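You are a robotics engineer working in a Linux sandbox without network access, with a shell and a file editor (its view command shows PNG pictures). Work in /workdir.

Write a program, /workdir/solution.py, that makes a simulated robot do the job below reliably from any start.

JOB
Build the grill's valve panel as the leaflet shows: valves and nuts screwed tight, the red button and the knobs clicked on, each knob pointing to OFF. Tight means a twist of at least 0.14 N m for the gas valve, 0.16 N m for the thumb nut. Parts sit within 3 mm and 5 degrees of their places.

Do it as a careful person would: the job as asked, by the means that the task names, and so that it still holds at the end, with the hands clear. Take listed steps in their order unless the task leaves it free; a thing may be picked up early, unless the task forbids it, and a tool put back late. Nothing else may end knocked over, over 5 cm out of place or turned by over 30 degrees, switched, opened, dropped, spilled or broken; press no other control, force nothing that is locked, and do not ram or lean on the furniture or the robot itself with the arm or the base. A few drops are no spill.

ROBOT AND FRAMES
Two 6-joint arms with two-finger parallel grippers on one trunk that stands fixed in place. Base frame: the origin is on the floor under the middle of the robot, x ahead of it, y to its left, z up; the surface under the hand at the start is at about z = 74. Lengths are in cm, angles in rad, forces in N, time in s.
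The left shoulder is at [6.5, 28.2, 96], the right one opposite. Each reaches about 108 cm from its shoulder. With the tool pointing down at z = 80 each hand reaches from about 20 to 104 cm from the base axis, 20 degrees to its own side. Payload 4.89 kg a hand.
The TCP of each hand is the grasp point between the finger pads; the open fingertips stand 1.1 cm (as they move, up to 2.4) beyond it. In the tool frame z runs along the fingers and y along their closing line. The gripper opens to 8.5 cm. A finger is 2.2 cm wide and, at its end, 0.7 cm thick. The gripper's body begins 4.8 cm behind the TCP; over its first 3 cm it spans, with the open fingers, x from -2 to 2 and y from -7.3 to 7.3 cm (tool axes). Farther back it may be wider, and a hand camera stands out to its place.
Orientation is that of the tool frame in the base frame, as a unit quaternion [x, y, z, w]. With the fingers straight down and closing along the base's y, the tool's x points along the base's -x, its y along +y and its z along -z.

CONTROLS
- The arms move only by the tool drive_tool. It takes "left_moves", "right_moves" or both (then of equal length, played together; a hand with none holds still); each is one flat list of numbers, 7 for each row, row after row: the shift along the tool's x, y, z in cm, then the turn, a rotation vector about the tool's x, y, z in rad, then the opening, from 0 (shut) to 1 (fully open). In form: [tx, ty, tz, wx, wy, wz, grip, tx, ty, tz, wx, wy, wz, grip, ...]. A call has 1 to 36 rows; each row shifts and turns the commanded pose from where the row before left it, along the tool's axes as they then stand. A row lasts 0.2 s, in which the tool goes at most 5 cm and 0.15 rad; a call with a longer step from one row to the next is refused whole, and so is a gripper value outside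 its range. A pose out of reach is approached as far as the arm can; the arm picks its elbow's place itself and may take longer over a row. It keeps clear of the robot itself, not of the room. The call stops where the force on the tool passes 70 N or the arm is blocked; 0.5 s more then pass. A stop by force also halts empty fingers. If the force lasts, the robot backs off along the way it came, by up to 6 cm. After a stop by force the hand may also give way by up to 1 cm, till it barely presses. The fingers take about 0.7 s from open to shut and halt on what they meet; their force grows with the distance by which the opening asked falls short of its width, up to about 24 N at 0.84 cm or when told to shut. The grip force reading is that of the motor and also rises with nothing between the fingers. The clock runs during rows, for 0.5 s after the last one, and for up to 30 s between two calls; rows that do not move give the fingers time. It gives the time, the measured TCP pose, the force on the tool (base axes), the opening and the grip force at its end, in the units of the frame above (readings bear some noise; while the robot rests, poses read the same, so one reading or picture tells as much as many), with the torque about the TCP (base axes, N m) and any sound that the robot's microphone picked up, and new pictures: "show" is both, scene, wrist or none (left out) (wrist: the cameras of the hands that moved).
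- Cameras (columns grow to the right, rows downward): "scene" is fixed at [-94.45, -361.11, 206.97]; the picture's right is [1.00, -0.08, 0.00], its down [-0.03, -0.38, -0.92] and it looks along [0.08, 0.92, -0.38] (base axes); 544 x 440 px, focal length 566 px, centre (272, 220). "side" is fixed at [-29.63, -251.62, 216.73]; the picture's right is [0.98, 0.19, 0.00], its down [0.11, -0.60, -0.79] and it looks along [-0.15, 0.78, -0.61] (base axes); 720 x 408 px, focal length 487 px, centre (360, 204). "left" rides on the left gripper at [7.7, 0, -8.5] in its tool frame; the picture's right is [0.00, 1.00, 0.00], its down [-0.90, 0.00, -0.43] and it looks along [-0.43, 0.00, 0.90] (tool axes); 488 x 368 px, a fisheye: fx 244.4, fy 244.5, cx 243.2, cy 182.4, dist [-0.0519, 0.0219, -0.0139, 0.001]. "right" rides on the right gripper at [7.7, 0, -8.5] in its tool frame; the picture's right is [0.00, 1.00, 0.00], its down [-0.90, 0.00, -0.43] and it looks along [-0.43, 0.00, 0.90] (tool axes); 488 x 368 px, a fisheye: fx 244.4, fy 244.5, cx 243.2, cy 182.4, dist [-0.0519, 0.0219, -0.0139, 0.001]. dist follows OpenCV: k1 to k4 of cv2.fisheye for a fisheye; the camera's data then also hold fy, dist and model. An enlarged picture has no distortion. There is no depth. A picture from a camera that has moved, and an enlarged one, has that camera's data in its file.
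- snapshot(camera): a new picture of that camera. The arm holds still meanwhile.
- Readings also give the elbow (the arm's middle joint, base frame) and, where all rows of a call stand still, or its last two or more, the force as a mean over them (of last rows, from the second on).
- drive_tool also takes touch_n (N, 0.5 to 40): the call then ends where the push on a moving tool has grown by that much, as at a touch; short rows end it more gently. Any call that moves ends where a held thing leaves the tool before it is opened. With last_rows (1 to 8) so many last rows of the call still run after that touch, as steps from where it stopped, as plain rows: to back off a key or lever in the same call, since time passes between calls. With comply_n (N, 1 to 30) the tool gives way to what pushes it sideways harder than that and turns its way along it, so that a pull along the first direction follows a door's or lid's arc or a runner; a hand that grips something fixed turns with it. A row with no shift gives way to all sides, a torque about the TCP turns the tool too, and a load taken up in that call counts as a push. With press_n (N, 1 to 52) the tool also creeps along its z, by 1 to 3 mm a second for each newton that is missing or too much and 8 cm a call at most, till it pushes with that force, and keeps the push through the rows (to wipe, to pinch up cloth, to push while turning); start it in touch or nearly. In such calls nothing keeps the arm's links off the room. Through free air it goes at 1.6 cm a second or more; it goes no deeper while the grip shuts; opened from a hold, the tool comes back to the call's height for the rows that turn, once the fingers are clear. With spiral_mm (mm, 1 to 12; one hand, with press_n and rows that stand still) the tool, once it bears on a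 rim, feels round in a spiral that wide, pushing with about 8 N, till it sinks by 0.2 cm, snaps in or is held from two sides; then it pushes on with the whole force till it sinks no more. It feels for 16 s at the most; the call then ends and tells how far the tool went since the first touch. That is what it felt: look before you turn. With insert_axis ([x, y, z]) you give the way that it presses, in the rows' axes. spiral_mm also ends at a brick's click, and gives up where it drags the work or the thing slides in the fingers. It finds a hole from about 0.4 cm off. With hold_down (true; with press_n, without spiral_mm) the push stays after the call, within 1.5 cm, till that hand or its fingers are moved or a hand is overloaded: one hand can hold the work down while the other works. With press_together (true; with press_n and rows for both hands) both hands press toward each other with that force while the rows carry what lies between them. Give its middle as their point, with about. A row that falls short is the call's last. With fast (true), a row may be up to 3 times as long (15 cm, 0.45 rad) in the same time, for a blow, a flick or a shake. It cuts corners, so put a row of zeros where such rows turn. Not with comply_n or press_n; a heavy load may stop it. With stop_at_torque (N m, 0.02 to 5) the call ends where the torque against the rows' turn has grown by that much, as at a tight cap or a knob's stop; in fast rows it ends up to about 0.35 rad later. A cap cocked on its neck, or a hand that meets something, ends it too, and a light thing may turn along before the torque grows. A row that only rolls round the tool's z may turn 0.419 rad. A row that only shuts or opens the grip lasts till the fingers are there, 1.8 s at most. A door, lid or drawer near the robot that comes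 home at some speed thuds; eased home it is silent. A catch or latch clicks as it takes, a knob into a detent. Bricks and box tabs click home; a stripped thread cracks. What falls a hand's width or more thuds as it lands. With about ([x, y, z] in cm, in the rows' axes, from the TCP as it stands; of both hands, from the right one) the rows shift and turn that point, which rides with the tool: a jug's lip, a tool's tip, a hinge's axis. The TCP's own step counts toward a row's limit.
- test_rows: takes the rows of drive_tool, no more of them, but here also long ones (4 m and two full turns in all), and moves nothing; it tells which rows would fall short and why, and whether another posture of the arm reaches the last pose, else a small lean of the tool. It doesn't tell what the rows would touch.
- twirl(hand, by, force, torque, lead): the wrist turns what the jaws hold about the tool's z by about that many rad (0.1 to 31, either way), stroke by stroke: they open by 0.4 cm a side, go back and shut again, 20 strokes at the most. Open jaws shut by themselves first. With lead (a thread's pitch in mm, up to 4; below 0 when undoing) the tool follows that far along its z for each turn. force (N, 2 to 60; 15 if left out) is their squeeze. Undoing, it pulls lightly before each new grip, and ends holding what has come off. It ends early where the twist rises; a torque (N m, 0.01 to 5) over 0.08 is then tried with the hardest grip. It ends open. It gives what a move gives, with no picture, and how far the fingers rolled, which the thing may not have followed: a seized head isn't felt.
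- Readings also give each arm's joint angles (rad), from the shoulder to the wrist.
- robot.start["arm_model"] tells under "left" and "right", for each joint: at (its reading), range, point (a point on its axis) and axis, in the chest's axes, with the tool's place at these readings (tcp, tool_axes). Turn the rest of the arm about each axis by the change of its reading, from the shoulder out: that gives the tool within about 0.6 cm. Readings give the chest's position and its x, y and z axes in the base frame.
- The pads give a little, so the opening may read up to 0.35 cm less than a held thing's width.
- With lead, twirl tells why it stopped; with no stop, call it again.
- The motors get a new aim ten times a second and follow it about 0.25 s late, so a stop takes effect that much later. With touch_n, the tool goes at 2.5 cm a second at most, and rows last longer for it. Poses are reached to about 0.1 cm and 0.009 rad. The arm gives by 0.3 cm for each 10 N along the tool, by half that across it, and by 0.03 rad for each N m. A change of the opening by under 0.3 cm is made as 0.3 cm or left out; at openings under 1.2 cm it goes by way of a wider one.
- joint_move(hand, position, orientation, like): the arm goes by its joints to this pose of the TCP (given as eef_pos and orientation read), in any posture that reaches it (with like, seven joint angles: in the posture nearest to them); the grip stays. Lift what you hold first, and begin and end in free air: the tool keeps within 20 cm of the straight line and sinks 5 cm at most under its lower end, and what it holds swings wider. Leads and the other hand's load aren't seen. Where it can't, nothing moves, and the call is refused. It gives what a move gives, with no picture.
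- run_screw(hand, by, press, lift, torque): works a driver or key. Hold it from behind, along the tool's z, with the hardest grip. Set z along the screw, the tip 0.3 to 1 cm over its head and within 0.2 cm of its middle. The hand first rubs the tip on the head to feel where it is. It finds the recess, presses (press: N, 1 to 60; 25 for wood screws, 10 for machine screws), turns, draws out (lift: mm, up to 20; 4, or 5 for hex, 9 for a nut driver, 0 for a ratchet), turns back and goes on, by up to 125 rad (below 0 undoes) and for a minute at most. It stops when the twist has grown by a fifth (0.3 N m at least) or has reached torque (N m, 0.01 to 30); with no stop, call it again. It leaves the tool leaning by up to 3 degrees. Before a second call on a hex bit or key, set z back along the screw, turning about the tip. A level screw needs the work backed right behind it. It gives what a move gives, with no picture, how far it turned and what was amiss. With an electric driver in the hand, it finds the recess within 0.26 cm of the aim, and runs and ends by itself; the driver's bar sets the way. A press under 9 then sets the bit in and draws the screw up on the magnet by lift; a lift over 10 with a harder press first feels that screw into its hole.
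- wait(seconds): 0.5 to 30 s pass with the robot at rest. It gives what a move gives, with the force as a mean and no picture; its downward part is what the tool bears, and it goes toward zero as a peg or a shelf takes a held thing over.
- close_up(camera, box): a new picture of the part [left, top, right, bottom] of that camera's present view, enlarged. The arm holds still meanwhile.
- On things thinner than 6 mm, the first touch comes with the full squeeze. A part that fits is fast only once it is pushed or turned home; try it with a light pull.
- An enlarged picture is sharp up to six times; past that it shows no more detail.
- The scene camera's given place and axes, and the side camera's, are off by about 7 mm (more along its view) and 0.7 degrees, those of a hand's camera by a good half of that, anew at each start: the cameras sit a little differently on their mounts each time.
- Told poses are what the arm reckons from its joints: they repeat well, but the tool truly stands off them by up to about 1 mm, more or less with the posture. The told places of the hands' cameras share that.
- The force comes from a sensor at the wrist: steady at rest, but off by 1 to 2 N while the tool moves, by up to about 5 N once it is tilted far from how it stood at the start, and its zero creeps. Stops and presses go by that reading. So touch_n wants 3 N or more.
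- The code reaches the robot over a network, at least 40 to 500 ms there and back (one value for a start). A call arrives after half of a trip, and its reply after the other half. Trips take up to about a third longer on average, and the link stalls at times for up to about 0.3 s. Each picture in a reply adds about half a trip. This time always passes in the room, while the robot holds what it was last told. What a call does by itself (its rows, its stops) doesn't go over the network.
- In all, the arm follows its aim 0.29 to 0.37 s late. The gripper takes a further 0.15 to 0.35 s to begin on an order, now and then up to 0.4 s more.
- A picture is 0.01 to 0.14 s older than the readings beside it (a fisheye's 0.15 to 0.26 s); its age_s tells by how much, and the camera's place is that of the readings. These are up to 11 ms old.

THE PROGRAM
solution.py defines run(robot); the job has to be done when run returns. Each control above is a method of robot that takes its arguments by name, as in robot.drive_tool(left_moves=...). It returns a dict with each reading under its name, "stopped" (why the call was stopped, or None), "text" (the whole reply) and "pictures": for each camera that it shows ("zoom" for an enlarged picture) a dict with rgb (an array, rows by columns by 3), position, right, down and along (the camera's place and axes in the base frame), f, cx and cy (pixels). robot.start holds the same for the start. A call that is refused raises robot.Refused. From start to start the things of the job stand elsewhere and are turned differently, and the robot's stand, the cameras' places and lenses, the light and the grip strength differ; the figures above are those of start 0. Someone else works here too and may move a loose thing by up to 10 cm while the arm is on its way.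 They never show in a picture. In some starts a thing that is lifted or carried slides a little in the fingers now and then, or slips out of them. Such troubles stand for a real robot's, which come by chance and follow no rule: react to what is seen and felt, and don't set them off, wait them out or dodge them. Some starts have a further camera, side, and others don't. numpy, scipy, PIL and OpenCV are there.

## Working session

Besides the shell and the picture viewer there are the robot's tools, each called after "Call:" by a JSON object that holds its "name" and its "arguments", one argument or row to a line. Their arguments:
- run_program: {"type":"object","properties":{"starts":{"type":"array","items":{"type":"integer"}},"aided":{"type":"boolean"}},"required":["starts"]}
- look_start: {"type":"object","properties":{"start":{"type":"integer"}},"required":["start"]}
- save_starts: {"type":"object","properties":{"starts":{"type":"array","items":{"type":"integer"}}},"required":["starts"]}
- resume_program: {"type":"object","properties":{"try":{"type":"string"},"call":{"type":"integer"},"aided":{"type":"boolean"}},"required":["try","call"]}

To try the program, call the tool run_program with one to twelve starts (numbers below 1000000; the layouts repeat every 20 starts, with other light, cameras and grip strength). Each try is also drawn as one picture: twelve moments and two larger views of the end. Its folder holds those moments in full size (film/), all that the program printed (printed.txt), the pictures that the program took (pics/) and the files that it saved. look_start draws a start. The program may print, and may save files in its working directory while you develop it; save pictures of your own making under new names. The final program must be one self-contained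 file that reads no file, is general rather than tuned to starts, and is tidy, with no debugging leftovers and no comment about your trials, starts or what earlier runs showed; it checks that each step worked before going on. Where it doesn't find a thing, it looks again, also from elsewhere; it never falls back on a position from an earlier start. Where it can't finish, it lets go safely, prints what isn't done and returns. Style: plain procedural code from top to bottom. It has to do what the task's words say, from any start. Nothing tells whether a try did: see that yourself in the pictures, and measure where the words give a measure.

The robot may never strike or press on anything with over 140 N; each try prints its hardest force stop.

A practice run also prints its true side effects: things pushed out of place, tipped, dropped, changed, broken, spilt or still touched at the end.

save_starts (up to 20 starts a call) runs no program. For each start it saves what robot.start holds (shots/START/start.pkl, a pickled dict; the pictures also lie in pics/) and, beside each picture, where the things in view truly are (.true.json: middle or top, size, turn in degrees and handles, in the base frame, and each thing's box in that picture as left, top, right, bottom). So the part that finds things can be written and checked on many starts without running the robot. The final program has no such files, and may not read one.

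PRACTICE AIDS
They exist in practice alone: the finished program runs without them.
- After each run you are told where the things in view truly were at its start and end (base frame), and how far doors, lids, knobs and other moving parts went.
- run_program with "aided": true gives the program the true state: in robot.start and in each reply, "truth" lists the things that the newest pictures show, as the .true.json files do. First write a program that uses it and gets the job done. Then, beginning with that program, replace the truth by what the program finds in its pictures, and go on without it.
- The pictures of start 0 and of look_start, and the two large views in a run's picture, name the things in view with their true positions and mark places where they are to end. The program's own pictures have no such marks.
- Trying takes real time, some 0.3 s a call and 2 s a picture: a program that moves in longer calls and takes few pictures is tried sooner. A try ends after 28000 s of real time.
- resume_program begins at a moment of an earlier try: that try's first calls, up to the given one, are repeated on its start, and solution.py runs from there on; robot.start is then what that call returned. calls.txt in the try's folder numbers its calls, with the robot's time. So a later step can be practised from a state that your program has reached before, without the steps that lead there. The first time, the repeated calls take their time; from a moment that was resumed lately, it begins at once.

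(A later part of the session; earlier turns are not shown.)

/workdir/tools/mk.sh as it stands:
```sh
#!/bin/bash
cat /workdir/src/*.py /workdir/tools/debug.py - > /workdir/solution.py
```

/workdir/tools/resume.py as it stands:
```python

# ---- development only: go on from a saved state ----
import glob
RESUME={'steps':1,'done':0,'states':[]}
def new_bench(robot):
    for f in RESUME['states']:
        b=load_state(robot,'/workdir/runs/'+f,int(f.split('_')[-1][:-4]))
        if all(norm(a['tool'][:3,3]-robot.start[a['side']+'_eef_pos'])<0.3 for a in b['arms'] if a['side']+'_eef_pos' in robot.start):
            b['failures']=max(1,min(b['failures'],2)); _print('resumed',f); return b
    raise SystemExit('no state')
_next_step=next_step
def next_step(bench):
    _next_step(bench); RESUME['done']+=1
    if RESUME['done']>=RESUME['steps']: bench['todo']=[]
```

Call:
{"name": "resume_program", "arguments": {
  "try": "021_start13",
  "call": 356,
  "aided": true
}}

```text
start 13: the program ran to its end; ended at 1295 s after 73 calls; force stops 0; side effects: none; picture: runs/022_start13/film.png
truly, at the start (base frame, cm): gas manifold middle [58.1, -1.8, 78.7], turned -90.0 degrees; sealing washer middle [54.0, 21.4, 76.2], turned -80.0 degrees; sealing washer middle [59.7, 22.4, 76.2], turned -80.0 degrees; sealing washer middle [65.4, 23.5, 76.2], turned -80.0 degrees; fascia plate middle [41.1, 3.1, 74.8], turned -94.0 degrees; gas valve middle [50.1, 35.6, 75.3], turned -59.0 degrees; gas valve middle [60.0, 31.1, 75.3], turned -109.0 degrees; gas valve middle [41.8, 33.2, 75.3], turned -91.0 degrees; thumb nut middle [39.7, -18.1, 74.7], turned -8.0 degrees; thumb nut middle [50.8, -29.8, 74.7], turned -1.0 degrees; control knob middle [68.7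, -6.6, 75.2], turned 116.0 degrees; control knob middle [42.2, -28.8, 75.2], turned -163.0 degrees; control knob middle [46.1, -18.2, 75.2], turned 59.0 degrees; spark button middle [52.6, -25.0, 74.9], turned 28.0 degrees; peg board middle [59.7, 22.4, 75.3], turned -80.0 degrees; leaflet middle [84.6, 2.0, 87.3], turned -88.0 degrees
truly, at the end (base frame, cm): gas manifold middle [57.8, -1.7, 78.7], turned -90.0 degrees; sealing washer middle [57.9, 0.7, 78.8], turned -78.0 degrees; sealing washer middle [58.0, 7.0, 78.8], turned -18.0 degrees; sealing washer middle [57.8, -5.7, 78.8], turned -159.0 degrees; fascia plate middle [41.1, 3.1, 74.8], turned -94.0 degrees; gas valve middle [57.9, 0.7, 81.4], turned -90.0 degrees; gas valve middle [57.9, 7.1, 81.4], turned -59.0 degrees; gas valve middle [57.8, -5.7, 81.4], turned 120.0 degrees; thumb nut middle [39.7, -18.1, 74.7], turned -8.0 degrees; thumb nut middle [50.8, -29.8, 74.7], turned -1.0 degrees; control knob middle [69.5, -6.8, 75.2], turned 121.0 degrees; control knob middle [42.2, -28.8, 75.2], turned -163.0 degrees; control knob middle [46.1, -18.2, 75.2], turned 59.0 degrees; spark button middle [52.6, -25.0, 74.9], turned 28.0 degrees; blueberry dish middle [46.0, 59.8, 76.6], turned -90.0 degrees; wire trivet middle [65.0, 59.3, 75.5], turned -90.0 degrees
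resumed 021_start13/state_05_356.pkl
The panel is built.
```

Call:
{"name": "resume_program", "arguments": {
  "try": "021_start12",
  "call": 520,
  "aided": true
}}

```text
start 12: the program ran to its end; ended at 2291 s after 88 calls; force stops 0; side effects: none; picture: runs/023_start12/film.png
truly, at the start (base frame, cm): gas manifold middle [63.0, 10.0, 78.7], turned -90.0 degrees; sealing washer middle [46.3, 28.7, 76.2], turned -90.0 degrees; sealing washer middle [52.1, 28.8, 76.2], turned -90.0 degrees; sealing washer middle [57.9, 28.8, 76.2], turned -90.0 degrees; fascia plate middle [46.3, 8.3, 74.8], turned -86.0 degrees; gas valve middle [57.8, 42.2, 75.3], turned -179.0 degrees; gas valve middle [67.4, 41.0, 75.3], turned 89.0 degrees; gas valve middle [49.3, 36.5, 75.3], turned -145.0 degrees; thumb nut middle [50.0, -10.5, 74.7], turned -89.0 degrees; thumb nut middle [60.8, -7.8, 74.7], turned 105.0 degrees; control knob middle [73.2, -12.8, 75.2], turned 68.0 degrees; control knob middle [72.7, 5.2, 75.2], turned -52.0 degrees; control knob middle [75.9, -20.6, 75.2], turned 145.0 degrees; spark button middle [53.3, 6.2, 74.9], turned 83.0 degrees; peg board middle [52.1, 28.8, 75.3], turned -90.0 degrees
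truly, at the end (base frame, cm): gas manifold middle [62.9, 10.1, 78.7], turned -91.0 degrees; fascia plate middle [62.9, 10.2, 81.2], turned -91.0 degrees; gas valve middle [62.9, 12.5, 81.4], turned -148.0 degrees; gas valve middle [63.0, 18.9, 81.4], turned 122.0 degrees; gas valve middle [62.8, 6.1, 81.4], turned 1.0 degrees; thumb nut middle [62.7, -3.5, 82.8], turned -129.0 degrees; control knob middle [73.2, -12.8, 75.2], turned 68.0 degrees; control knob middle [72.7, 5.2, 75.2], turned -52.0 degrees; control knob middle [75.9, -20.6, 75.2], turned 145.0 degrees; spark button middle [53.3, 6.2, 74.9], turned 83.0 degrees; blueberry dish middle [51.0, 69.8, 76.6], turned -90.0 degrees; wire trivet middle [70.0, 69.3, 75.5], turned -90.0 degrees; peg board middle [52.2, 28.8, 75.3], turned -89.0 degrees
resumed 021_start12/state_08_520.pkl
The panel is built.
```

Call:
{"name": "resume_program", "arguments": {
  "try": "021_start0",
  "call": 278,
  "aided": true
}}

```text
start 0: the program ran to its end; ended at 981 s after 62 calls; force stops 0; side effects: none; picture: runs/024_start0/film.png
truly, at the start (base frame, cm): gas manifold middle [52.8, -5.6, 78.7], turned 99.0 degrees; sealing washer middle [48.2, 15.2, 76.2], turned -82.0 degrees; sealing washer middle [54.0, 16.0, 76.2], turned -82.0 degrees; sealing washer middle [59.7, 16.7, 76.2], turned -82.0 degrees; fascia plate middle [39.2, -5.2, 74.8], turned -87.0 degrees; gas valve middle [49.5, 25.0, 75.3], turned 99.0 degrees; gas valve middle [45.6, 32.5, 75.3], turned 3.0 degrees; gas valve middle [37.4, 20.7, 75.3], turned 151.0 degrees; thumb nut middle [62.5, -25.5, 74.7], turned 86.0 degrees; thumb nut middle [31.8, -6.3, 74.7], turned -76.0 degrees; control knob middle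 [57.3, -28.1, 75.2], turned -22.0 degrees; control knob middle [49.8, -27.2, 75.2], turned -180.0 degrees; control knob middle [39.4, -27.0, 75.2], turned 1.0 degrees; spark button middle [70.3, -37.0, 74.9], turned -9.0 degrees; leaflet middle [79.2, -5.2, 87.3], turned -85.0 degrees; peg board middle [54.0, 16.0, 75.3], turned -82.0 degrees
truly, at the end (base frame, cm): gas manifold middle [52.8, -5.6, 78.7], turned 99.0 degrees; sealing washer middle [48.2, 15.2, 76.2], turned -82.0 degrees; sealing washer middle [62.9, -8.4, 75.1], turned 83.0 degrees; sealing washer middle [54.1, -14.4, 78.8], turned -64.0 degrees; fascia plate middle [39.2, -5.2, 74.8], turned -87.0 degrees; gas valve middle [49.5, 25.0, 75.3], turned 99.0 degrees; gas valve middle [45.6, 32.5, 75.3], turned 3.0 degrees; gas valve middle [37.4, 20.7, 75.3], turned 151.0 degrees; thumb nut middle [62.5, -25.5, 74.7], turned 86.0 degrees; thumb nut middle [31.8, -6.3, 74.7], turned -76.0 degrees; control knob middle [57.3, -28.1, 75.2], turned -22.0 degrees; control knob middle [49.8, -27.2, 75.2], turned -180.0 degrees; control knob middle [39.4, -27.0, 75.2], turned 1.0 degrees; spark button middle [70.3, -37.0, 74.9], turned -9.0 degrees; wire trivet middle [60.0, 54.3, 75.5], turned -90.0 degrees; blueberry dish middle [41.0, 54.8, 76.6], turned -90.0 degrees
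resumed 021_start0/state_00_278.pkl
The panel is built.
```

```bash
cd /workdir; for d in 022_start13 023_start12 024_start0; do echo == $d; sed -n '/== mount/,$p' runs/$d/log.txt | grep -v 'fit assembly' | cut -c1-190 | head -60; done
```

```text
== 022_start13
== mount valve 4.0 01:12:33
   #383 t 1099.5 r [65.52 -5.22 82.85] y-9.8 t0.2 F [ 0.9 -0.6  0.4] T [0.08 0.13 0.04] w 7.84
   fit valve p012 0.79 [65.7  -7.67 75.13] y80.4 t90.0 moved [-0.   -0.    0.01] [-0.   0.   0.1]
   #385 t 1100.9 r [65.52 -5.22 82.86] y-9.8 t0.2 F [ 0.8 -0.7  0.4] T [0.09 0.12 0.03] w 6.24
   #386 t 1104.4 r [65.5  -5.21 76.27] y-9.8 t0.2 F [ 0.5 -0.4  1. ] T [0.02 0.07 0.03] w 6.24
   #387 t 1106.1 r [65.5  -5.22 76.28] y-9.8 t0.3 F [ 0.3 -0.8  3.5] T [0.03 0.11 0.03] w 4.76
   #388 t 1107.6 r [65.46 -5.24 79.17] y-9.8 t0.2 F [ 0.5 -0.1 -1.4] T [0.   0.08 0.  ] w 4.76
   #389 t 1110.2 r [68.66  0.71 78.42] y20.1 t0.4 F [ 0.5 -0.1 -0.4] T [0.02 0.07 0.02] w 4.76
   fit valve p013 0.78 [70.04 -1.37 77.31] y40.0 t89.9 moved [-0.01 -0.06  0.06] [-0.2 -0.4 -0.3]
   fit valve p013 0.78 [70.04 -1.36 77.3 ] y119.0 t89.6 moved [ 0.    0.   -0.02] [ 0.   0.  -0.2]
>> hold valve right [ 0.58 -2.43 -1.11] y158.2 t89.9 slid [ 0.02 -0.05 -0.05]
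   #391 t 1111.5 r [68.68  0.8  77.2 ] y20.6 t0.1 F [ 0.4 -0.2 -0.4] T [0.   0.06 0.03] w 4.76
   #392 t 1113.6 r [68.68  0.81 76.27] y20.6 t0.1 F [ 0.9 -0.5  1. ] T [0.07 0.13 0.05] w 4.76 stopped in row 8 (right hand): TOUCH; 
   #393 t 1115.3 r [68.68  0.81 76.26] y20.6 t0.1 F [ 0.4 -0.2  0.9] T [0.01 0.07 0.05] w 5.92
   #394 t 1117.0 r [68.69  0.81 82.24] y20.6 t0.1 F [ 0.3 -0.8 -0.2] T [0.09 0.07 0.01] w 5.92
   #395 t 1121.3 r [69.17  1.11 83.47] y-69.5 t32.6 F [-0.5 -0.8 -1. ] T [ 0.02 -0.1   0.14] w 5.92
   fit valve p014 0.82 [70.1  -1.3  75.21] y-155.4 t90.0 moved [ 0.02 -0.04 -0.08] [0.  0.  0.1]
   #397 t 1122.6 r [69.17  1.11 83.47] y-70.0 t32.5 F [-0.4 -1.2 -0.8] T [ 0.08 -0.09  0.16] w 4.39
   #398 t 1126.1 r [69.18  1.1  76.88] y-69.4 t32.6 F [-0.3 -1.4  0.1] T [ 0.18 -0.04  0.15] w 4.39
   #399 t 1128.1 r [69.17  1.12 76.89] y-69.5 t32.5 F [-0.5 -1.2  0.4] T [ 0.15 -0.07  0.16] w 2.96
   #400 t 1129.6 r [69.14  1.14 79.87] y-69.5 t32.5 F [-0.3 -1.4 -1.6] T [ 0.11 -0.05  0.13] w 2.96
   #401 t 1139.1 r [58.55 32.08 78.56] y148.8 t57.4 F [-1.  -0.4  0. ] T [0.09 0.05 0.22] w 2.96
   fit valve p015 0.85 [59.92 31.24 75.96] y-30.7 t0.6 moved [-0.08  0.01 -0.01] [ 0.3  0.1 -0.5]
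   fit valve p015 0.85 [59.91 31.23 75.98] y-30.7 t0.3 moved [-0.   -0.01  0.02] [-0.  -0.  -0.6]
>> hold valve right [ 1.31  0.06 -2.75] y179.8 t57.5 slid [-0.03  0.04 -0.06]
   #403 t 1140.4 r [58.63 32.05 77.38] y150.3 t57.5 F [-1.1 -0.8 -0.4] T [0.1  0.01 0.26] w 2.96
   #404 t 1142.4 r [58.64 32.06 76.61] y150.3 t57.5 F [-0.7 -0.5  1.2] T [0.11 0.06 0.2 ] w 2.96 stopped in row 7 (right hand): TOUCH; 
   #405 t 1144.1 r [58.64 32.06 76.61] y150.3 t57.5 F [-0.9 -0.7  0.5] T [0.12 0.02 0.25] w 4.08
   #406 t 1145.8 r [58.64 32.07 82.59] y150.3 t57.5 F [-0.7 -0.8 -0.4] T [ 0.03 -0.08  0.22] w 4.08
   #407 t 1153.1 r [ 52.79 -58.97 105.87] y-0.0 t0.3 F [ 0.8  0.1 -0.1] T [-0.03  0.12  0.  ] w 4.08
   #408 t 1157.2 l [59.89 31.06 83.66] y-0.3 t0.2 F [ 0.6  1.8 -0.3] T [-0.25  0.07  0.02] w 5.6
   fit valve p016 0.78 [59.87 31.44 73.86] y-30.6 t0.1 moved [-0.14  0.23 -0.14] [ 0.  -0.  -0.7]
   #410 t 1158.6 l [59.92 31.48 83.69] y-0.3 t0.2 F [-0.3  1.7 -0.8] T [-0.22 -0.05  0.03] w 4.0
   #411 t 1162.1 l [59.9  31.45 76.93] y-0.3 t0.2 F [ 0.3  2.  -0.1] T [-0.27  0.03  0.01] w 4.0
   #412 t 1163.8 l [59.9  31.44 76.94] y-0.5 t0.2 F [ 0.   1.3 -0.4] T [-0.23 -0.03  0.01] w 2.56
   #413 t 1165.2 l [59.84 31.47 79.96] y-0.3 t0.2 F [-0.5  1.2 -1.5] T [-0.14 -0.05  0.01] w 2.56
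   #414 t 1170.1 l [58.74 -5.14 84.48] y29.0 t0.2 F [-0.3  2.  -1.3] T [-0.27 -0.03  0.02] w 2.56
   fit valve p017 0.84 [58.77 -5.   81.38] y-1.7 t0.3 moved [ 0.06  0.13 -0.03] [-0.2  0.3 -0.5]
   fit valve p017 0.83 [58.77 -5.   81.39] y-1.7 t0.2 moved [0.   0.   0.02] [ 0.  -0.  -0.5]
>> hold valve left [ 0.09  0.1  -3.09] y-30.6 t0.1 slid [-0.12  0.09  0.01]
   fit stud p017 0.78 [57.76 -5.61 73.95] y-91.0 t0.0 moved [-0.05 -0.01  0.  ] [ 0.  0. -0.]
   fit stud p017 0.78 [57.76 -5.61 73.95] y-91.0 t0.0 moved [ 0.1  -0.01  0.  ] [ 0.  0. -0.]
   fit stud p017 0.79 [57.8  -5.6  73.95] y-91.0 t0.0 moved [-0.17  0.01  0.  ] [ 0.  0. -0.]
   fit stud p017 0.78 [57.76 -5.61 73.95] y-91.0 t0.0 moved [-0.05 -0.16  0.  ] [ 0.  0. -0.]
   fit stud p017 0.78 [57.76 -5.61 73.95] y-91.0 t0.0 moved [ 0.09 -0.16  0.  ] [ 0.  0. -0.]
   fit stud p017 0.44 [57.94 -5.51 73.95] y-91.0 t0.0 moved [-0.02 -0.06  0.  ] [ 0.  0. -0.]
   fit stud p017 0.78 [57.77 -5.62 73.95] y-91.0 t0.0 moved [-0.05  0.14  0.  ] [ 0.  0. -0.]
   fit stud p017 0.78 [57.76 -5.62 73.95] y-91.0 t0.0 moved [0.1  0.13 0.  ] [ 0.  0. -0.]
   fit stud p017 0.78 [57.79 -5.61 73.95] y-91.0 t0.0 moved [-0.17  0.14  0.  ] [ 0.  0. -0.]
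   #416 t 1171.9 l [57.81 -5.69 83.27] y29.0 t0.2 F [ 0.3  1.  -1.4] T [-0.13  0.05  0.02] w 2.56
   #417 t 1174.1 l [57.78 -5.69 82.55] y29.0 t0.2 F [-0.5  0.8 -3.4] T [-0.16 -0.08  0.03] w 2.56 stopped in row 8 (left hand): TOUCH; 
   #418 t 1176.0 l [57.78 -5.69 82.55] y29.0 t0.2 F [-2.7  3.2  6.7] T [-0.16  0.04  0.03] w 2.56
>> gap valve 0.53
   #419 t 1177.9 l [57.78 -5.69 82.55] y29.0 t0.2 F [-2.7  2.8  7.1] T [-0.11  0.05  0.03] w 2.56
   #420 t 1243.4 l [57.84 -5.73 82.1 ] y179.8 t0.2 F [ 0.7  1.5 -1.2] T [-0.19  0.12  0.03] w 3.93 fingers rolled: 19.373 strokes: 7
   #421 t 1279.9 l [57.8  -5.67 82.  ] y-89.4 t0.5 F [-0.1  1.5 -0.5] T [-0.18 -0.01  0.03] w 3.93 fingers rolled: 5.341 strokes: 4 stopped: the twist at the wrist rose to the torque asked f
   #422 t 1281.6 l [57.8  -5.67 82.  ] y-89.4 t0.5 F [-0.1  1.9 -0.5] T [-0.24 -0.02  0.03] w 5.01
   #423 t 1283.3 l [57.81 -5.68 86.02] y-89.4 t0.5 F [-0.4  1.1 -0.2] T [-0.12 -0.04  0.  ] w 5.01
   fit valve p018 0.86 [57.83 -5.58 78.9 ] y-120.8 t0.1 moved [-0.06  0.21 -0.02] [ 0.4  0.  -0.8]
>> manifold True [0.04 0.02 0.05] -0.3
== 023_start12
== mount nut 13.6 01:26:13
   #561 t 2026.7 r [55.74 -3.28 83.56] y6.7 t0.3 F [0.  1.4 0.3] T [-0.2   0.04  0.01] w 4.45
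   fit nut p018 0.67 [56.25 -2.56 75.18] y-83.3 t90.0 moved [ 0.05 -0.02  0.04] [0. 0. 0.]
   #563 t 2029.5 r [55.74 -3.27 83.57] y6.7 t0.3 F [-0.4  1.4  0.3] T [-0.19 -0.01  0.  ] w 2.84
   #564 t 2030.8 r [55.71 -3.38 83.58] y6.7 t0.3 F [-0.1  1.3  0.1] T [-0.18  0.03  0.  ] w 2.84
   #565 t 2034.7 r [55.76 -3.36 77.02] y6.7 t0.3 F [0.1 1.5 0.3] T [-0.2   0.05  0.  ] w 2.84
   #566 t 2036.8 r [55.76 -3.36 77.04] y6.7 t0.3 F [-0.1  1.4  0.7] T [-0.21  0.03  0.  ] w 1.4
   #567 t 2038.6 r [55.74 -3.36 80.03] y6.7 t0.3 F [ 0.1  1.8 -0.6] T [-0.25  0.04 -0.02] w 1.4
   #568 t 2042.3 r [52.6  -1.84 79.06] y-53.2 t0.4 F [-0.1  1.5 -0.2] T [-0.21  0.01  0.  ] w 1.4
   fit nut p019 0.85 [53.58 -1.83 77.29] y-72.6 t89.8 moved [0.03 0.04 0.09] [-0.5 -0.1 -0.9]
   fit nut p019 0.85 [53.57 -1.81 77.31] y-49.2 t90.0 moved [-0.01  0.01  0.02] [ 0.  -0.  -0.8]
>> hold nut right [ 0.56  0.78 -1.75] y-93.3 t89.7 slid [ 0.03  0.06 -0.11]
   #570 t 2044.5 r [52.49 -1.95 77.68] y-52.7 t0.4 F [ 0.1  1.2 -0.2] T [-0.16  0.05  0.  ] w 1.4
   #571 t 2046.6 r [52.53 -1.92 77.02] y-52.7 t0.4 F [0.  1.7 0.5] T [-0.21  0.02  0.01] w 1.4 stopped in row 6 (right hand): TOUCH; 
   #572 t 2048.7 r [52.53 -1.92 77.02] y-52.7 t0.4 F [0.  1.6 0.4] T [-0.22  0.03  0.01] w 2.48
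   #573 t 2050.8 r [52.51 -1.94 83.05] y-52.7 t0.4 F [ 0.   1.4 -0.6] T [-0.19  0.04 -0.02] w 2.48
   #574 t 2055.8 r [51.56 -3.39 83.29] y36.5 t32.8 F [-1.3  1.2  0. ] T [-0.13 -0.09 -0.12] w 5.36
   fit nut p020 0.84 [53.58 -2.11 75.21] y-48.6 t90.0 moved [ 0.08 -0.22  0.04] [-0.   0.   0.4]
   #576 t 2057.9 r [51.65 -3.59 83.3 ] y36.8 t32.8 F [-1.2  1.7  0.5] T [-0.23 -0.06 -0.16] w 3.76
   #577 t 2061.8 r [51.62 -3.66 76.81] y36.8 t32.8 F [-1.5  1.8  0.5] T [-0.23 -0.1  -0.15] w 3.76
   #578 t 2064.1 r [51.62 -3.66 76.81] y36.8 t32.8 F [-1.4  1.8  0.4] T [-0.23 -0.09 -0.16] w 2.32
   #579 t 2066.0 r [51.63 -3.64 79.87] y36.8 t32.8 F [-1.2  1.7  0.2] T [-0.23 -0.06 -0.16] w 2.32
   #580 t 2070.8 r [50.46 -3.25 78.5 ] y89.5 t57.7 F [2.3 5.  2.1] T [-0.08  0.22 -0.3 ] w 2.32
   fit nut p021 0.80 [50.43 -4.85 75.88] y-90.0 t1.1 moved [ 0.03  0.01 -0.13] [ 0.1 -0.9  0. ]
   fit nut p021 0.80 [50.42 -4.86 75.87] y-90.5 t0.5 moved [-0.01 -0.   -0.01] [-0.   0.  -0.5]
>> hold nut right [ 1.36  0.03 -2.77] y179.9 t57.2 slid [-0.13 -0.02  0.07]
   #582 t 2072.9 r [50.38 -3.23 77.45] y90.0 t57.1 F [2.  4.6 2.4] T [-0.02  0.2  -0.29] w 2.32
   #583 t 2075.5 r [50.42 -3.25 76.51] y90.0 t57.1 F [2.1 4.8 2.8] T [-0.11  0.21 -0.28] w 2.32 stopped in row 8 (right hand): TOUCH; 
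   #584 t 2077.3 r [50.42 -3.25 76.51] y90.0 t57.1 F [1.7 4.8 2.5] T [-0.09  0.18 -0.25] w 3.44
   #585 t 2079.4 r [50.43 -3.25 82.5 ] y90.7 t57.4 F [2.  4.7 1.8] T [-0.15  0.2  -0.31] w 3.44
   #586 t 2084.8 r [50.38 -4.81 83.21] y0.0 t0.2 F [ 0.1  1.4 -0.2] T [-0.19  0.04  0.  ] w 5.44
   fit nut p022 0.80 [50.47 -4.89 73.93] y-89.2 t0.2 moved [ 0.08 -0.06 -0.07] [0.  0.  0.9]
   #588 t 2087.7 r [50.43 -4.91 83.21] y0.9 t0.2 F [-0.4  1.8 -0.2] T [-0.26  0.   -0.01] w 3.83
   #589 t 2091.6 r [50.49 -4.89 76.6 ] y0.9 t0.3 F [0.1 1.2 0.3] T [-0.18  0.05  0.  ] w 3.83
   #590 t 2093.7 r [50.49 -4.89 76.6 ] y0.9 t0.2 F [-0.3  1.2  0.2] T [-0.19  0.    0.  ] w 2.32
   #591 t 2095.6 r [50.47 -4.88 79.6 ] y0.9 t0.3 F [ 0.   1.7 -0.3] T [-0.23  0.02 -0.03] w 2.32
   #592 t 2098.6 r [63.89 -3.43 87.4 ] y-0.5 t0.3 F [-0.1  1.5 -0.1] T [-0.21  0.03  0.01] w 2.32
   fit nut p023 0.80 [63.88 -3.42 84.78] y-90.5 t0.4 moved [0.02 0.   0.05] [0.2 0.2 0. ]
   fit nut p023 0.80 [63.88 -3.43 84.78] y-90.5 t0.1 moved [ 0. -0. -0.] [-0. -0.  0.]
>> hold nut right [ 0.   -0.   -2.62] y-90.1 t0.3 slid [-0.02 -0.   -0.05]
   fit screw p023 0.72 [62.77 -3.44 74.04] y-91.1 t0.0 moved [-0.02 -0.05  0.  ] [0. 0. 0.]
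   fit screw p023 0.72 [62.76 -3.44 74.04] y-91.1 t0.0 moved [ 0.13 -0.05  0.  ] [0. 0. 0.]
   fit screw p023 0.73 [62.77 -3.44 74.04] y-91.1 t0.0 moved [-0.16 -0.05  0.  ] [0. 0. 0.]
   fit screw p023 0.74 [62.77 -3.44 74.04] y-91.1 t0.0 moved [-0.02 -0.2   0.  ] [0. 0. 0.]
   fit screw p023 0.45 [62.64 -3.33 74.04] y-91.1 t0.0 moved [ 0.01 -0.09  0.  ] [0. 0. 0.]
   fit screw p023 0.50 [62.78 -3.36 74.04] y-91.1 t0.0 moved [-0.16 -0.12  0.  ] [0. 0. 0.]
   fit screw p023 0.72 [62.77 -3.44 74.04] y-91.1 t0.0 moved [-0.01  0.1   0.  ] [0. 0. 0.]
   fit screw p023 0.73 [62.76 -3.45 74.04] y-91.1 t0.0 moved [0.13 0.1  0.  ] [0. 0. 0.]
   fit screw p023 0.72 [62.77 -3.44 74.04] y-91.1 t0.0 moved [-0.16  0.1   0.  ] [0. 0. 0.]
   #594 t 2101.1 r [62.79 -3.48 85.91] y-0.5 t0.3 F [ 0.2  1.6 -0.4] T [-0.21  0.06  0.  ] w 2.32
   #595 t 2103.4 r [62.77 -3.5  85.22] y-0.5 t0.2 F [-0.3  1.3 -2.1] T [-0.23  0.05  0.01] w 2.32 stopped in row 7 (right hand): TOUCH; 
   #596 t 2105.7 r [62.77 -3.5  85.2 ] y-0.3 t0.3 F [-2.3 -0.1  7.5] T [-0.22  0.16  0.01] w 2.32
>> gap nut 0.51
   #597 t 2107.9 r [62.77 -3.5  85.2 ] y-0.3 t0.3 F [-2.7 -0.1  7.6] T [-0.22  0.1   0.02] w 2.32
   #598 t 2172.9 r [62.71 -3.49 84.88] y-130.3 t0.7 F [-0.1  1.5  0.1] T [-0.2   0.01 -0.01] w 3.53 fingers rolled: 17.977 strokes: 7
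   #599 t 2235.4 r [62.72 -3.54 84.61] y-130.5 t1.2 F [-0.1  1.7  0.6] T [-0.23  0.01 -0.02] w 3.53 fingers rolled: 15.708 strokes: 6
   #600 t 2271.4 r [62.67 -3.5  84.54] y33.4 t0.9 F [0.  1.6 0.2] T [-0.22  0.03 -0.02] w 3.53 fingers rolled: 4.398 strokes: 4 stopped: the twist at the wrist rose to the torque asked for
   #601 t 2273.5 r [62.67 -3.5  84.54] y33.4 t0.9 F [-0.4  1.5  0.1] T [-0.2  -0.02 -0.03] w 4.64
   #602 t 2275.6 r [62.64 -3.52 88.5 ] y33.4 t0.9 F [-0.1  1.5 -0.2] T [-0.21  0.02 -0.03] w 4.64
   fit nut p024 0.84 [62.72 -3.49 81.97] y-56.4 t0.9 moved [ 0.01 -0.02  0.05] [-0.9  0.   0.3]
== 024_start0
== mount washer -8.8 01:33:27
   #319 t 936.2 r [59.87 -5.17 83.04] y-0.3 t0.3 F [-1.2 -0.9  0.2] T [ 0.1  -0.2  -0.02] w 5.31
   fit washer p018 0.80 [59.84 -5.23 74.07] y-0.2 t0.0 moved [-0.02 -0.02  0.06] [0.  0.  0.1]
   #321 t 939.2 r [59.87 -5.17 83.04] y-0.3 t0.3 F [-1.1 -0.8  0.2] T [ 0.1  -0.19 -0.02] w 3.73
   #322 t 940.5 r [59.85 -5.28 82.97] y-0.5 t0.4 F [-0.6 -0.4 -0.2] T [ 0.03 -0.13 -0.02] w 3.73
   #323 t 944.4 r [59.8  -5.26 76.53] y-0.5 t0.4 F [-0.9  0.2  0.6] T [-0.04 -0.13 -0.02] w 3.73
   #324 t 946.7 r [59.8  -5.26 76.55] y-0.5 t0.4 F [-0.7  0.2  0.8] T [-0.05 -0.11 -0.02] w 2.23
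   #325 t 948.6 r [59.83 -5.28 79.49] y-0.5 t0.4 F [-0.8 -0.4  0. ] T [ 0.04 -0.15 -0.03] w 2.23
   #326 t 951.4 r [ 55.03 -14.99  84.28] y-21.4 t0.3 F [-0.5 -0.4  0.3] T [ 0.01 -0.09 -0.02] w 2.23
   fit washer p019 0.71 [ 55.04 -15.01  81.76] y-21.2 t0.7 moved [-0.02 -0.04 -0.04] [ 0.4  0.1 -0. ]
   fit washer p019 0.71 [ 55.05 -15.01  81.75] y-21.2 t0.4 moved [ 0.01 -0.   -0.01] [-0. -0. -0.]
>> hold washer right [ 0.03 -0.   -2.53] y0.2 t0.4 slid [-0.   -0.04  0.05]
   fit manifold p019 0.76 [52.75 -5.75 74.09] y98.8 t0.0 moved [0.05 0.05 0.08] [0.  0.  0.5]
   fit stud p019 0.83 [ 54.08 -14.45  74.09] y98.8 t0.0 moved [-0.01 -0.    0.  ] [ 0.  0. -0.]
   fit stud p019 0.83 [ 54.08 -14.45  74.09] y98.8 t0.0 moved [-0.16 -0.03  0.  ] [ 0.  0. -0.]
   fit stud p019 0.83 [ 54.08 -14.45  74.09] y98.8 t0.0 moved [0.13 0.02 0.  ] [ 0.  0. -0.]
   fit stud p019 0.83 [ 54.08 -14.45  74.09] y98.8 t0.0 moved [-0.03  0.14  0.  ] [ 0.  0. -0.]
   fit stud p019 0.83 [ 54.09 -14.45  74.09] y98.8 t0.0 moved [-0.18  0.12  0.  ] [ 0.  0. -0.]
   fit stud p019 0.83 [ 54.08 -14.45  74.09] y98.8 t0.0 moved [0.11 0.17 0.  ] [ 0.  0. -0.]
   fit stud p019 0.83 [ 54.08 -14.45  74.09] y98.8 t0.0 moved [ 0.01 -0.15  0.  ] [ 0.  0. -0.]
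   fit stud p019 0.83 [ 54.08 -14.45  74.09] y98.8 t0.0 moved [-0.14 -0.17  0.  ] [ 0.  0. -0.]
   fit stud p019 0.83 [ 54.08 -14.45  74.09] y98.8 t0.0 moved [ 0.16 -0.13  0.  ] [ 0.  0. -0.]
   #328 t 954.0 r [ 54.12 -14.47  82.76] y-21.4 t0.4 F [-0.6 -0.3  1. ] T [ 0.02 -0.13 -0.02] w 2.23
   #329 t 955.3 r [ 54.04 -14.36  82.77] y-21.4 t0.5 F [-0.7 -0.1  0.2] T [ 0.   -0.14  0.  ] w 2.23
   #330 t 956.6 r [ 54.02 -14.46  82.84] y-21.4 t0.7 F [-0.8 -0.3 -0.2] T [ 0.03 -0.14 -0.03] w 2.23
   #331 t 960.9 r [ 54.05 -14.45  81.16] y-21.4 t0.6 F [-0.6 -0.8  0.9] T [ 0.08 -0.12  0.01] w 2.23 stopped in row 16 (right hand): TOUCH; 
   #332 t 963.2 r [ 54.07 -14.44  81.15] y-21.4 t0.5 F [-2.6 -1.3  8.1] T [ 0.09 -0.11  0.01] w 2.23
>> gap washer 0.01
   #333 t 965.8 r [ 54.07 -14.44  81.16] y-21.4 t0.6 F [-0.8 -0.5  0.8] T [ 0.05 -0.14  0.  ] w 3.36
   #334 t 968.0 r [ 54.05 -14.46  84.91] y-21.4 t0.5 F [-0.8 -0.5 -0.1] T [ 0.05 -0.15  0.  ] w 3.36
   fit washer p020 0.78 [ 54.1  -14.51  78.65] y-21.2 t0.5 moved [ 0.01 -0.03  0.03] [-0.3 -0.4  0.1]
   fit manifold p022 0.35 [53.93 -5.67 74.12] y91.2 t0.0 moved [ 0.   -0.02  0.03] [0.  0.  0.2]
   fit manifold p022 0.35 [53.44 -5.69 74.12] y94.5 t0.0 moved [-0.09 -0.03  0.03] [0.  0.  0.8]
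   fit manifold p022 0.50 [52.91 -5.72 73.99] y97.0 t0.0 moved [-0.23 -0.02 -0.1 ] [0.  0.  0.7]
   fit manifold p022 0.78 [52.73 -5.76 74.16] y98.9 t0.0 moved [-0.01 -0.    0.08] [0.  0.  0.1]
   fit manifold p022 0.45 [52.47 -5.82 74.26] y101.7 t0.0 moved [ 0.11 -0.    0.18] [0.  0.  0.3]
>> manifold True [-0.01 -0.    0.08] 0.1
>> seat washer [-0.06  0.01 -0.04] y-120.1 t0.5
   #338 t 972.9 l [ 52.86  59.05 105.96] y0.2 t0.3 F [ 0.5 -0.9 -0.1] T [0.15 0.05 0.03] w 8.51
   #339 t 975.5 r [ 53.97 -14.47 105.92] y-21.4 t0.5 F [-1.2 -0.4 -0.5] T [ 0.02 -0.21 -0.02] w 3.36
   #340 t 980.5 r [ 53.02 -59.09 105.88] y0.2 t0.1 F [-1.   0.   0.3] T [ 0.   -0.15 -0.04] w 8.49
The panel is built.
```

```bash
cd /workdir; (cat tools/resume.py; echo "RESUME.update(steps=3,states=['021_start0/state_00_278.pkl'])") | tools/mk.sh
```

```text
(no output)
```

Call:
{"name": "resume_program", "arguments": {
  "try": "021_start0",
  "call": 278,
  "aided": true
}}

```text
start 0: the program ran to its end; ended at 1280 s after 171 calls; force stops 0; side effects: none; picture: runs/025_start0/film.png
truly, at the start (base frame, cm): gas manifold middle [52.8, -5.6, 78.7], turned 99.0 degrees; sealing washer middle [48.2, 15.2, 76.2], turned -82.0 degrees; sealing washer middle [54.0, 16.0, 76.2], turned -82.0 degrees; sealing washer middle [59.7, 16.7, 76.2], turned -82.0 degrees; fascia plate middle [39.2, -5.2, 74.8], turned -87.0 degrees; gas valve middle [49.5, 25.0, 75.3], turned 99.0 degrees; gas valve middle [45.6, 32.5, 75.3], turned 3.0 degrees; gas valve middle [37.4, 20.7, 75.3], turned 151.0 degrees; thumb nut middle [62.5, -25.5, 74.7], turned 86.0 degrees; thumb nut middle [31.8, -6.3, 74.7], turned -76.0 degrees; control knob middle [57.3, -28.1, 75.2], turned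 -22.0 degrees; control knob middle [49.8, -27.2, 75.2], turned -180.0 degrees; control knob middle [39.4, -27.0, 75.2], turned 1.0 degrees; spark button middle [70.3, -37.0, 74.9], turned -9.0 degrees; leaflet middle [79.2, -5.2, 87.3], turned -85.0 degrees; peg board middle [54.0, 16.0, 75.3], turned -82.0 degrees
truly, at the end (base frame, cm): gas manifold middle [52.8, -5.6, 78.7], turned 99.0 degrees; sealing washer middle [53.1, -8.0, 78.8], turned -70.0 degrees; sealing washer middle [52.1, -1.6, 78.8], turned 87.0 degrees; sealing washer middle [54.0, -14.3, 78.8], turned -84.0 degrees; fascia plate middle [39.2, -5.2, 74.8], turned -87.0 degrees; gas valve middle [49.5, 25.0, 75.3], turned 99.0 degrees; gas valve middle [45.6, 32.5, 75.3], turned 3.0 degrees; gas valve middle [37.4, 20.7, 75.3], turned 151.0 degrees; thumb nut middle [62.5, -25.5, 74.7], turned 86.0 degrees; thumb nut middle [31.8, -6.3, 74.7], turned -76.0 degrees; control knob middle [57.3, -28.1, 75.2], turned -22.0 degrees; control knob middle [49.8, -27.2, 75.2], turned -180.0 degrees; control knob middle [39.4, -27.0, 75.2], turned 1.0 degrees; spark button middle [70.3, -37.0, 74.9], turned -9.0 degrees; wire trivet middle [60.0, 54.3, 75.5], turned -90.0 degrees; blueberry dish middle [41.0, 54.8, 76.6], turned -90.0 degrees
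resumed 021_start0/state_00_278.pkl
Trying again: the washer slipped out of the fingers.
The panel is built.
```

```bash
cd /workdir; sed -n '/== mount/,$p' runs/025_start0/log.txt | grep -v 'fit \(assembly\|manifold\|stud\)' | cut -c1-190 | tail -62 | head -52
```

```text
   fit washer p043 0.77 [52.97 -7.95 78.51] y8.9 t1.0 moved [-0.13 -0.04  0.09] [-0.2 -0.8 -0. ]
>> manifold True [-0.02  0.08  0.06] 0.2
>> seat washer [-0.04  0.05 -0.11] y-91.0 t1.0
== state 02_400 call 400
== mount washer 4.0 01:37:22
   #401 t 1165.4 l [ 53.03  59.03 105.9 ] y-0.0 t0.4 F [ 0.8 -1.1 -0.9] T [0.17 0.1  0.02] w 3.36
   #402 t 1170.8 r [63.11 -8.54 82.96] y-6.7 t0.3 F [-1.5 -0.2  0.2] T [ 0.02 -0.24 -0.03] w 5.31
   fit washer p046 0.78 [63.23 -8.57 75.08] y-43.2 t91.3 moved [ 0.02 -0.01 -0.02] [-0.  -0.  -0.5]
   #404 t 1173.2 r [63.11 -8.54 82.97] y-7.2 t0.3 F [-0.9 -0.6  0.6] T [ 0.08 -0.14 -0.03] w 3.73
   #405 t 1174.5 r [63.11 -8.55 82.98] y-7.2 t0.2 F [-1.3 -0.9  0.5] T [ 0.12 -0.2  -0.02] w 3.73
   #406 t 1175.8 r [63.01 -8.52 82.95] y-6.8 t0.2 F [-1.2 -0.6  0.7] T [ 0.08 -0.2  -0.03] w 3.73
   #407 t 1179.7 r [63.04 -8.55 76.51] y-6.8 t0.2 F [-1.2 -0.5  1. ] T [ 0.07 -0.19 -0.02] w 3.73
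   #408 t 1181.9 r [63.04 -8.55 76.51] y-6.8 t0.2 F [-1.3 -0.3  0.9] T [ 0.04 -0.2  -0.02] w 2.28
   #409 t 1183.8 r [62.99 -8.55 79.49] y-6.8 t0.2 F [-0.9  0.4  0.4] T [-0.09 -0.15 -0.03] w 2.28
   #410 t 1188.6 r [62.4  -9.62 78.57] y-96.8 t0.2 F [-1.1 -0.5  0.7] T [ 0.06 -0.18 -0.02] w 2.28
   fit washer p047 0.77 [62.35 -9.89 77.08] y-127.5 t91.6 moved [-0.03 -0.08 -0.06] [-0.2  0.   0.3]
   fit washer p047 0.77 [62.35 -9.91 77.05] y-131.6 t91.4 moved [-0.   -0.02 -0.02] [-0.   0.   0.1]
>> hold washer right [ 0.3  -0.01 -1.51] y-31.7 t91.6 slid [-0.1  -0.02  0.08]
   #412 t 1191.0 r [62.42 -9.53 77.46] y-96.8 t0.2 F [-0.6 -0.2  0.7] T [ 0.03 -0.12 -0.01] w 2.28
   #413 t 1193.5 r [62.4  -9.51 76.47] y-96.8 t0.2 F [-1.2  0.   1. ] T [ 0.   -0.21 -0.02] w 2.28 stopped in row 7 (right hand): TOUCH; 
   #414 t 1195.7 r [62.4  -9.51 76.47] y-96.8 t0.2 F [-1.2 -0.2  0.5] T [ 0.03 -0.2  -0.02] w 3.36
   #415 t 1197.8 r [62.39 -9.53 82.47] y-96.8 t0.2 F [-0.7 -0.3  0.6] T [ 0.05 -0.1  -0.04] w 3.36
   #416 t 1200.9 r [62.51 -8.5  83.31] y-97.0 t32.4 F [-0.2 -0.1  0.5] T [ 0.06 -0.06 -0.07] w 5.29
   fit washer p048 0.82 [62.37 -9.69 75.08] y-132.4 t91.4 moved [ 0.01  0.11 -0.07] [ 0.   0.  -0.8]
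   #418 t 1203.8 r [62.52 -8.5  83.31] y-98.1 t32.9 F [-0.8  0.1  0.8] T [ 0.04 -0.11 -0.03] w 3.68
   #419 t 1207.7 r [62.57 -8.5  76.72] y-97.8 t32.9 F [ 0.1 -0.1  1.2] T [ 0.12 -0.02 -0.08] w 3.68
   #420 t 1210.1 r [62.58 -8.39 76.74] y-97.8 t32.9 F [-0.1  0.1  0.8] T [ 0.07 -0.05 -0.07] w 2.28
   #421 t 1212.0 r [62.59 -8.43 79.68] y-97.8 t32.9 F [-0.2  0.2  0.1] T [-0.01 -0.03 -0.08] w 2.28
   #422 t 1219.4 r [62.36 -7.9  78.09] y88.4 t58.6 F [0.5 0.5 1.9] T [ 0.21  0.03 -0.2 ] w 2.28
   fit washer p049 0.84 [62.39 -9.4  76.77] y-90.1 t2.8 moved [ 0.02  0.19 -0.04] [ 2.3 -1.5  0.1]
   fit washer p049 0.82 [62.39 -9.39 76.79] y-90.2 t0.3 moved [0.   0.01 0.02] [-0. -0. -0.]
>> hold washer right [ 0.33 -0.05 -1.95] y-178.5 t58.5 slid [-0.13 -0.02 -0.16]
   #424 t 1221.6 r [62.35 -8.11 76.91] y88.4 t58.6 F [0.6 0.6 1.5] T [ 0.14  0.04 -0.25] w 2.28
   #425 t 1223.9 r [62.35 -8.09 76.28] y88.4 t58.6 F [0.2 0.1 1.8] T [ 0.09  0.   -0.16] w 2.28 stopped in row 6 (right hand): TOUCH; 
   #426 t 1226.0 r [62.36 -8.09 76.28] y89.4 t58.6 F [0.1 0.6 1. ] T [ 0.08 -0.02 -0.17] w 3.4
   #427 t 1228.1 r [62.32 -8.1  82.24] y89.1 t58.4 F [0.2 0.5 0.7] T [ 0.07  0.   -0.19] w 3.36
   #428 t 1233.6 r [62.42 -9.6  83.04] y-0.0 t0.2 F [-0.7 -0.4  0.5] T [ 0.03 -0.14 -0.02] w 5.29
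   fit washer p050 0.81 [62.34 -9.68 74.04] y-90.1 t0.3 moved [-0.04 -0.1   0.04] [-0.  -0.   0.1]
   #430 t 1236.6 r [62.42 -9.67 83.01] y-0.0 t0.2 F [-0.7 -0.1  0. ] T [-0.01 -0.13 -0.02] w 3.68
   #431 t 1237.9 r [62.27 -9.76 82.91] y-0.0 t0.2 F [-1.2 -0.5  0.8] T [ 0.06 -0.2  -0.01] w 3.68
   #432 t 1239.3 r [62.31 -9.65 83.01] y0.0 t0.7 F [-1.  -0.4  0.7] T [ 0.03 -0.15 -0.02] w 3.68
   #433 t 1243.2 r [62.39 -9.68 76.55] y-0.0 t0.2 F [-1.1 -0.6  0.2] T [ 0.07 -0.18 -0.03] w 3.68
   #434 t 1245.5 r [62.39 -9.67 76.57] y-0.0 t0.2 F [-1.  -0.3  0.6] T [ 0.03 -0.17 -0.03] w 2.21
   #435 t 1247.5 r [62.34 -9.71 79.55] y-0.0 t0.2 F [-0.9 -0.3  0.2] T [ 0.06 -0.15 -0.02] w 2.21
   #436 t 1250.8 r [53.07 -2.05 84.4 ] y-19.7 t0.3 F [-1.  -0.7  0.5] T [ 0.1  -0.16 -0.01] w 2.21
   fit washer p051 0.74 [53.07 -2.09 81.84] y-109.8 t2.1 moved [ 0.05 -0.04 -0.03] [0.4 2.4 0. ]
   fit washer p051 0.73 [53.1 -2.1 81.8] y-109.8 t0.4 moved [ 0.02 -0.01 -0.05] [0. 0. 0.]
>> hold washer right [ 0.03 -0.04 -2.6 ] y-90.1 t0.3 slid [-0.09 -0.02  0.08]
   #438 t 1253.5 r [52.18 -1.74 82.89] y-19.7 t0.3 F [-1.  -0.1  0.6] T [ 0.01 -0.18 -0.02] w 2.21
   #439 t 1258.1 r [52.23 -1.73 81.16] y-19.7 t0.3 F [-0.5  0.   0.6] T [-0.01 -0.11 -0.02] w 2.21 stopped in row 17 (right hand): TOUCH; 
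   #440 t 1260.5 r [52.23 -1.72 81.15] y-19.7 t0.3 F [-2.4 -1.3  7.5] T [ 0.01 -0.09 -0.02] w 2.21
>> gap washer -0.06
```

```bash
cd /workdir; (cat tools/slip.py; echo "SLIP.update(p=0.22,seed=2,washer=0.7,valve=0.7,nut=1.3,knob=1.3,button=2,plate=1.5)") | tools/mk.sh; python -c "import ast;ast.parse(open('solution.py').read())"; cp -r src /tmp/src_026
```

```text
(no output)
```

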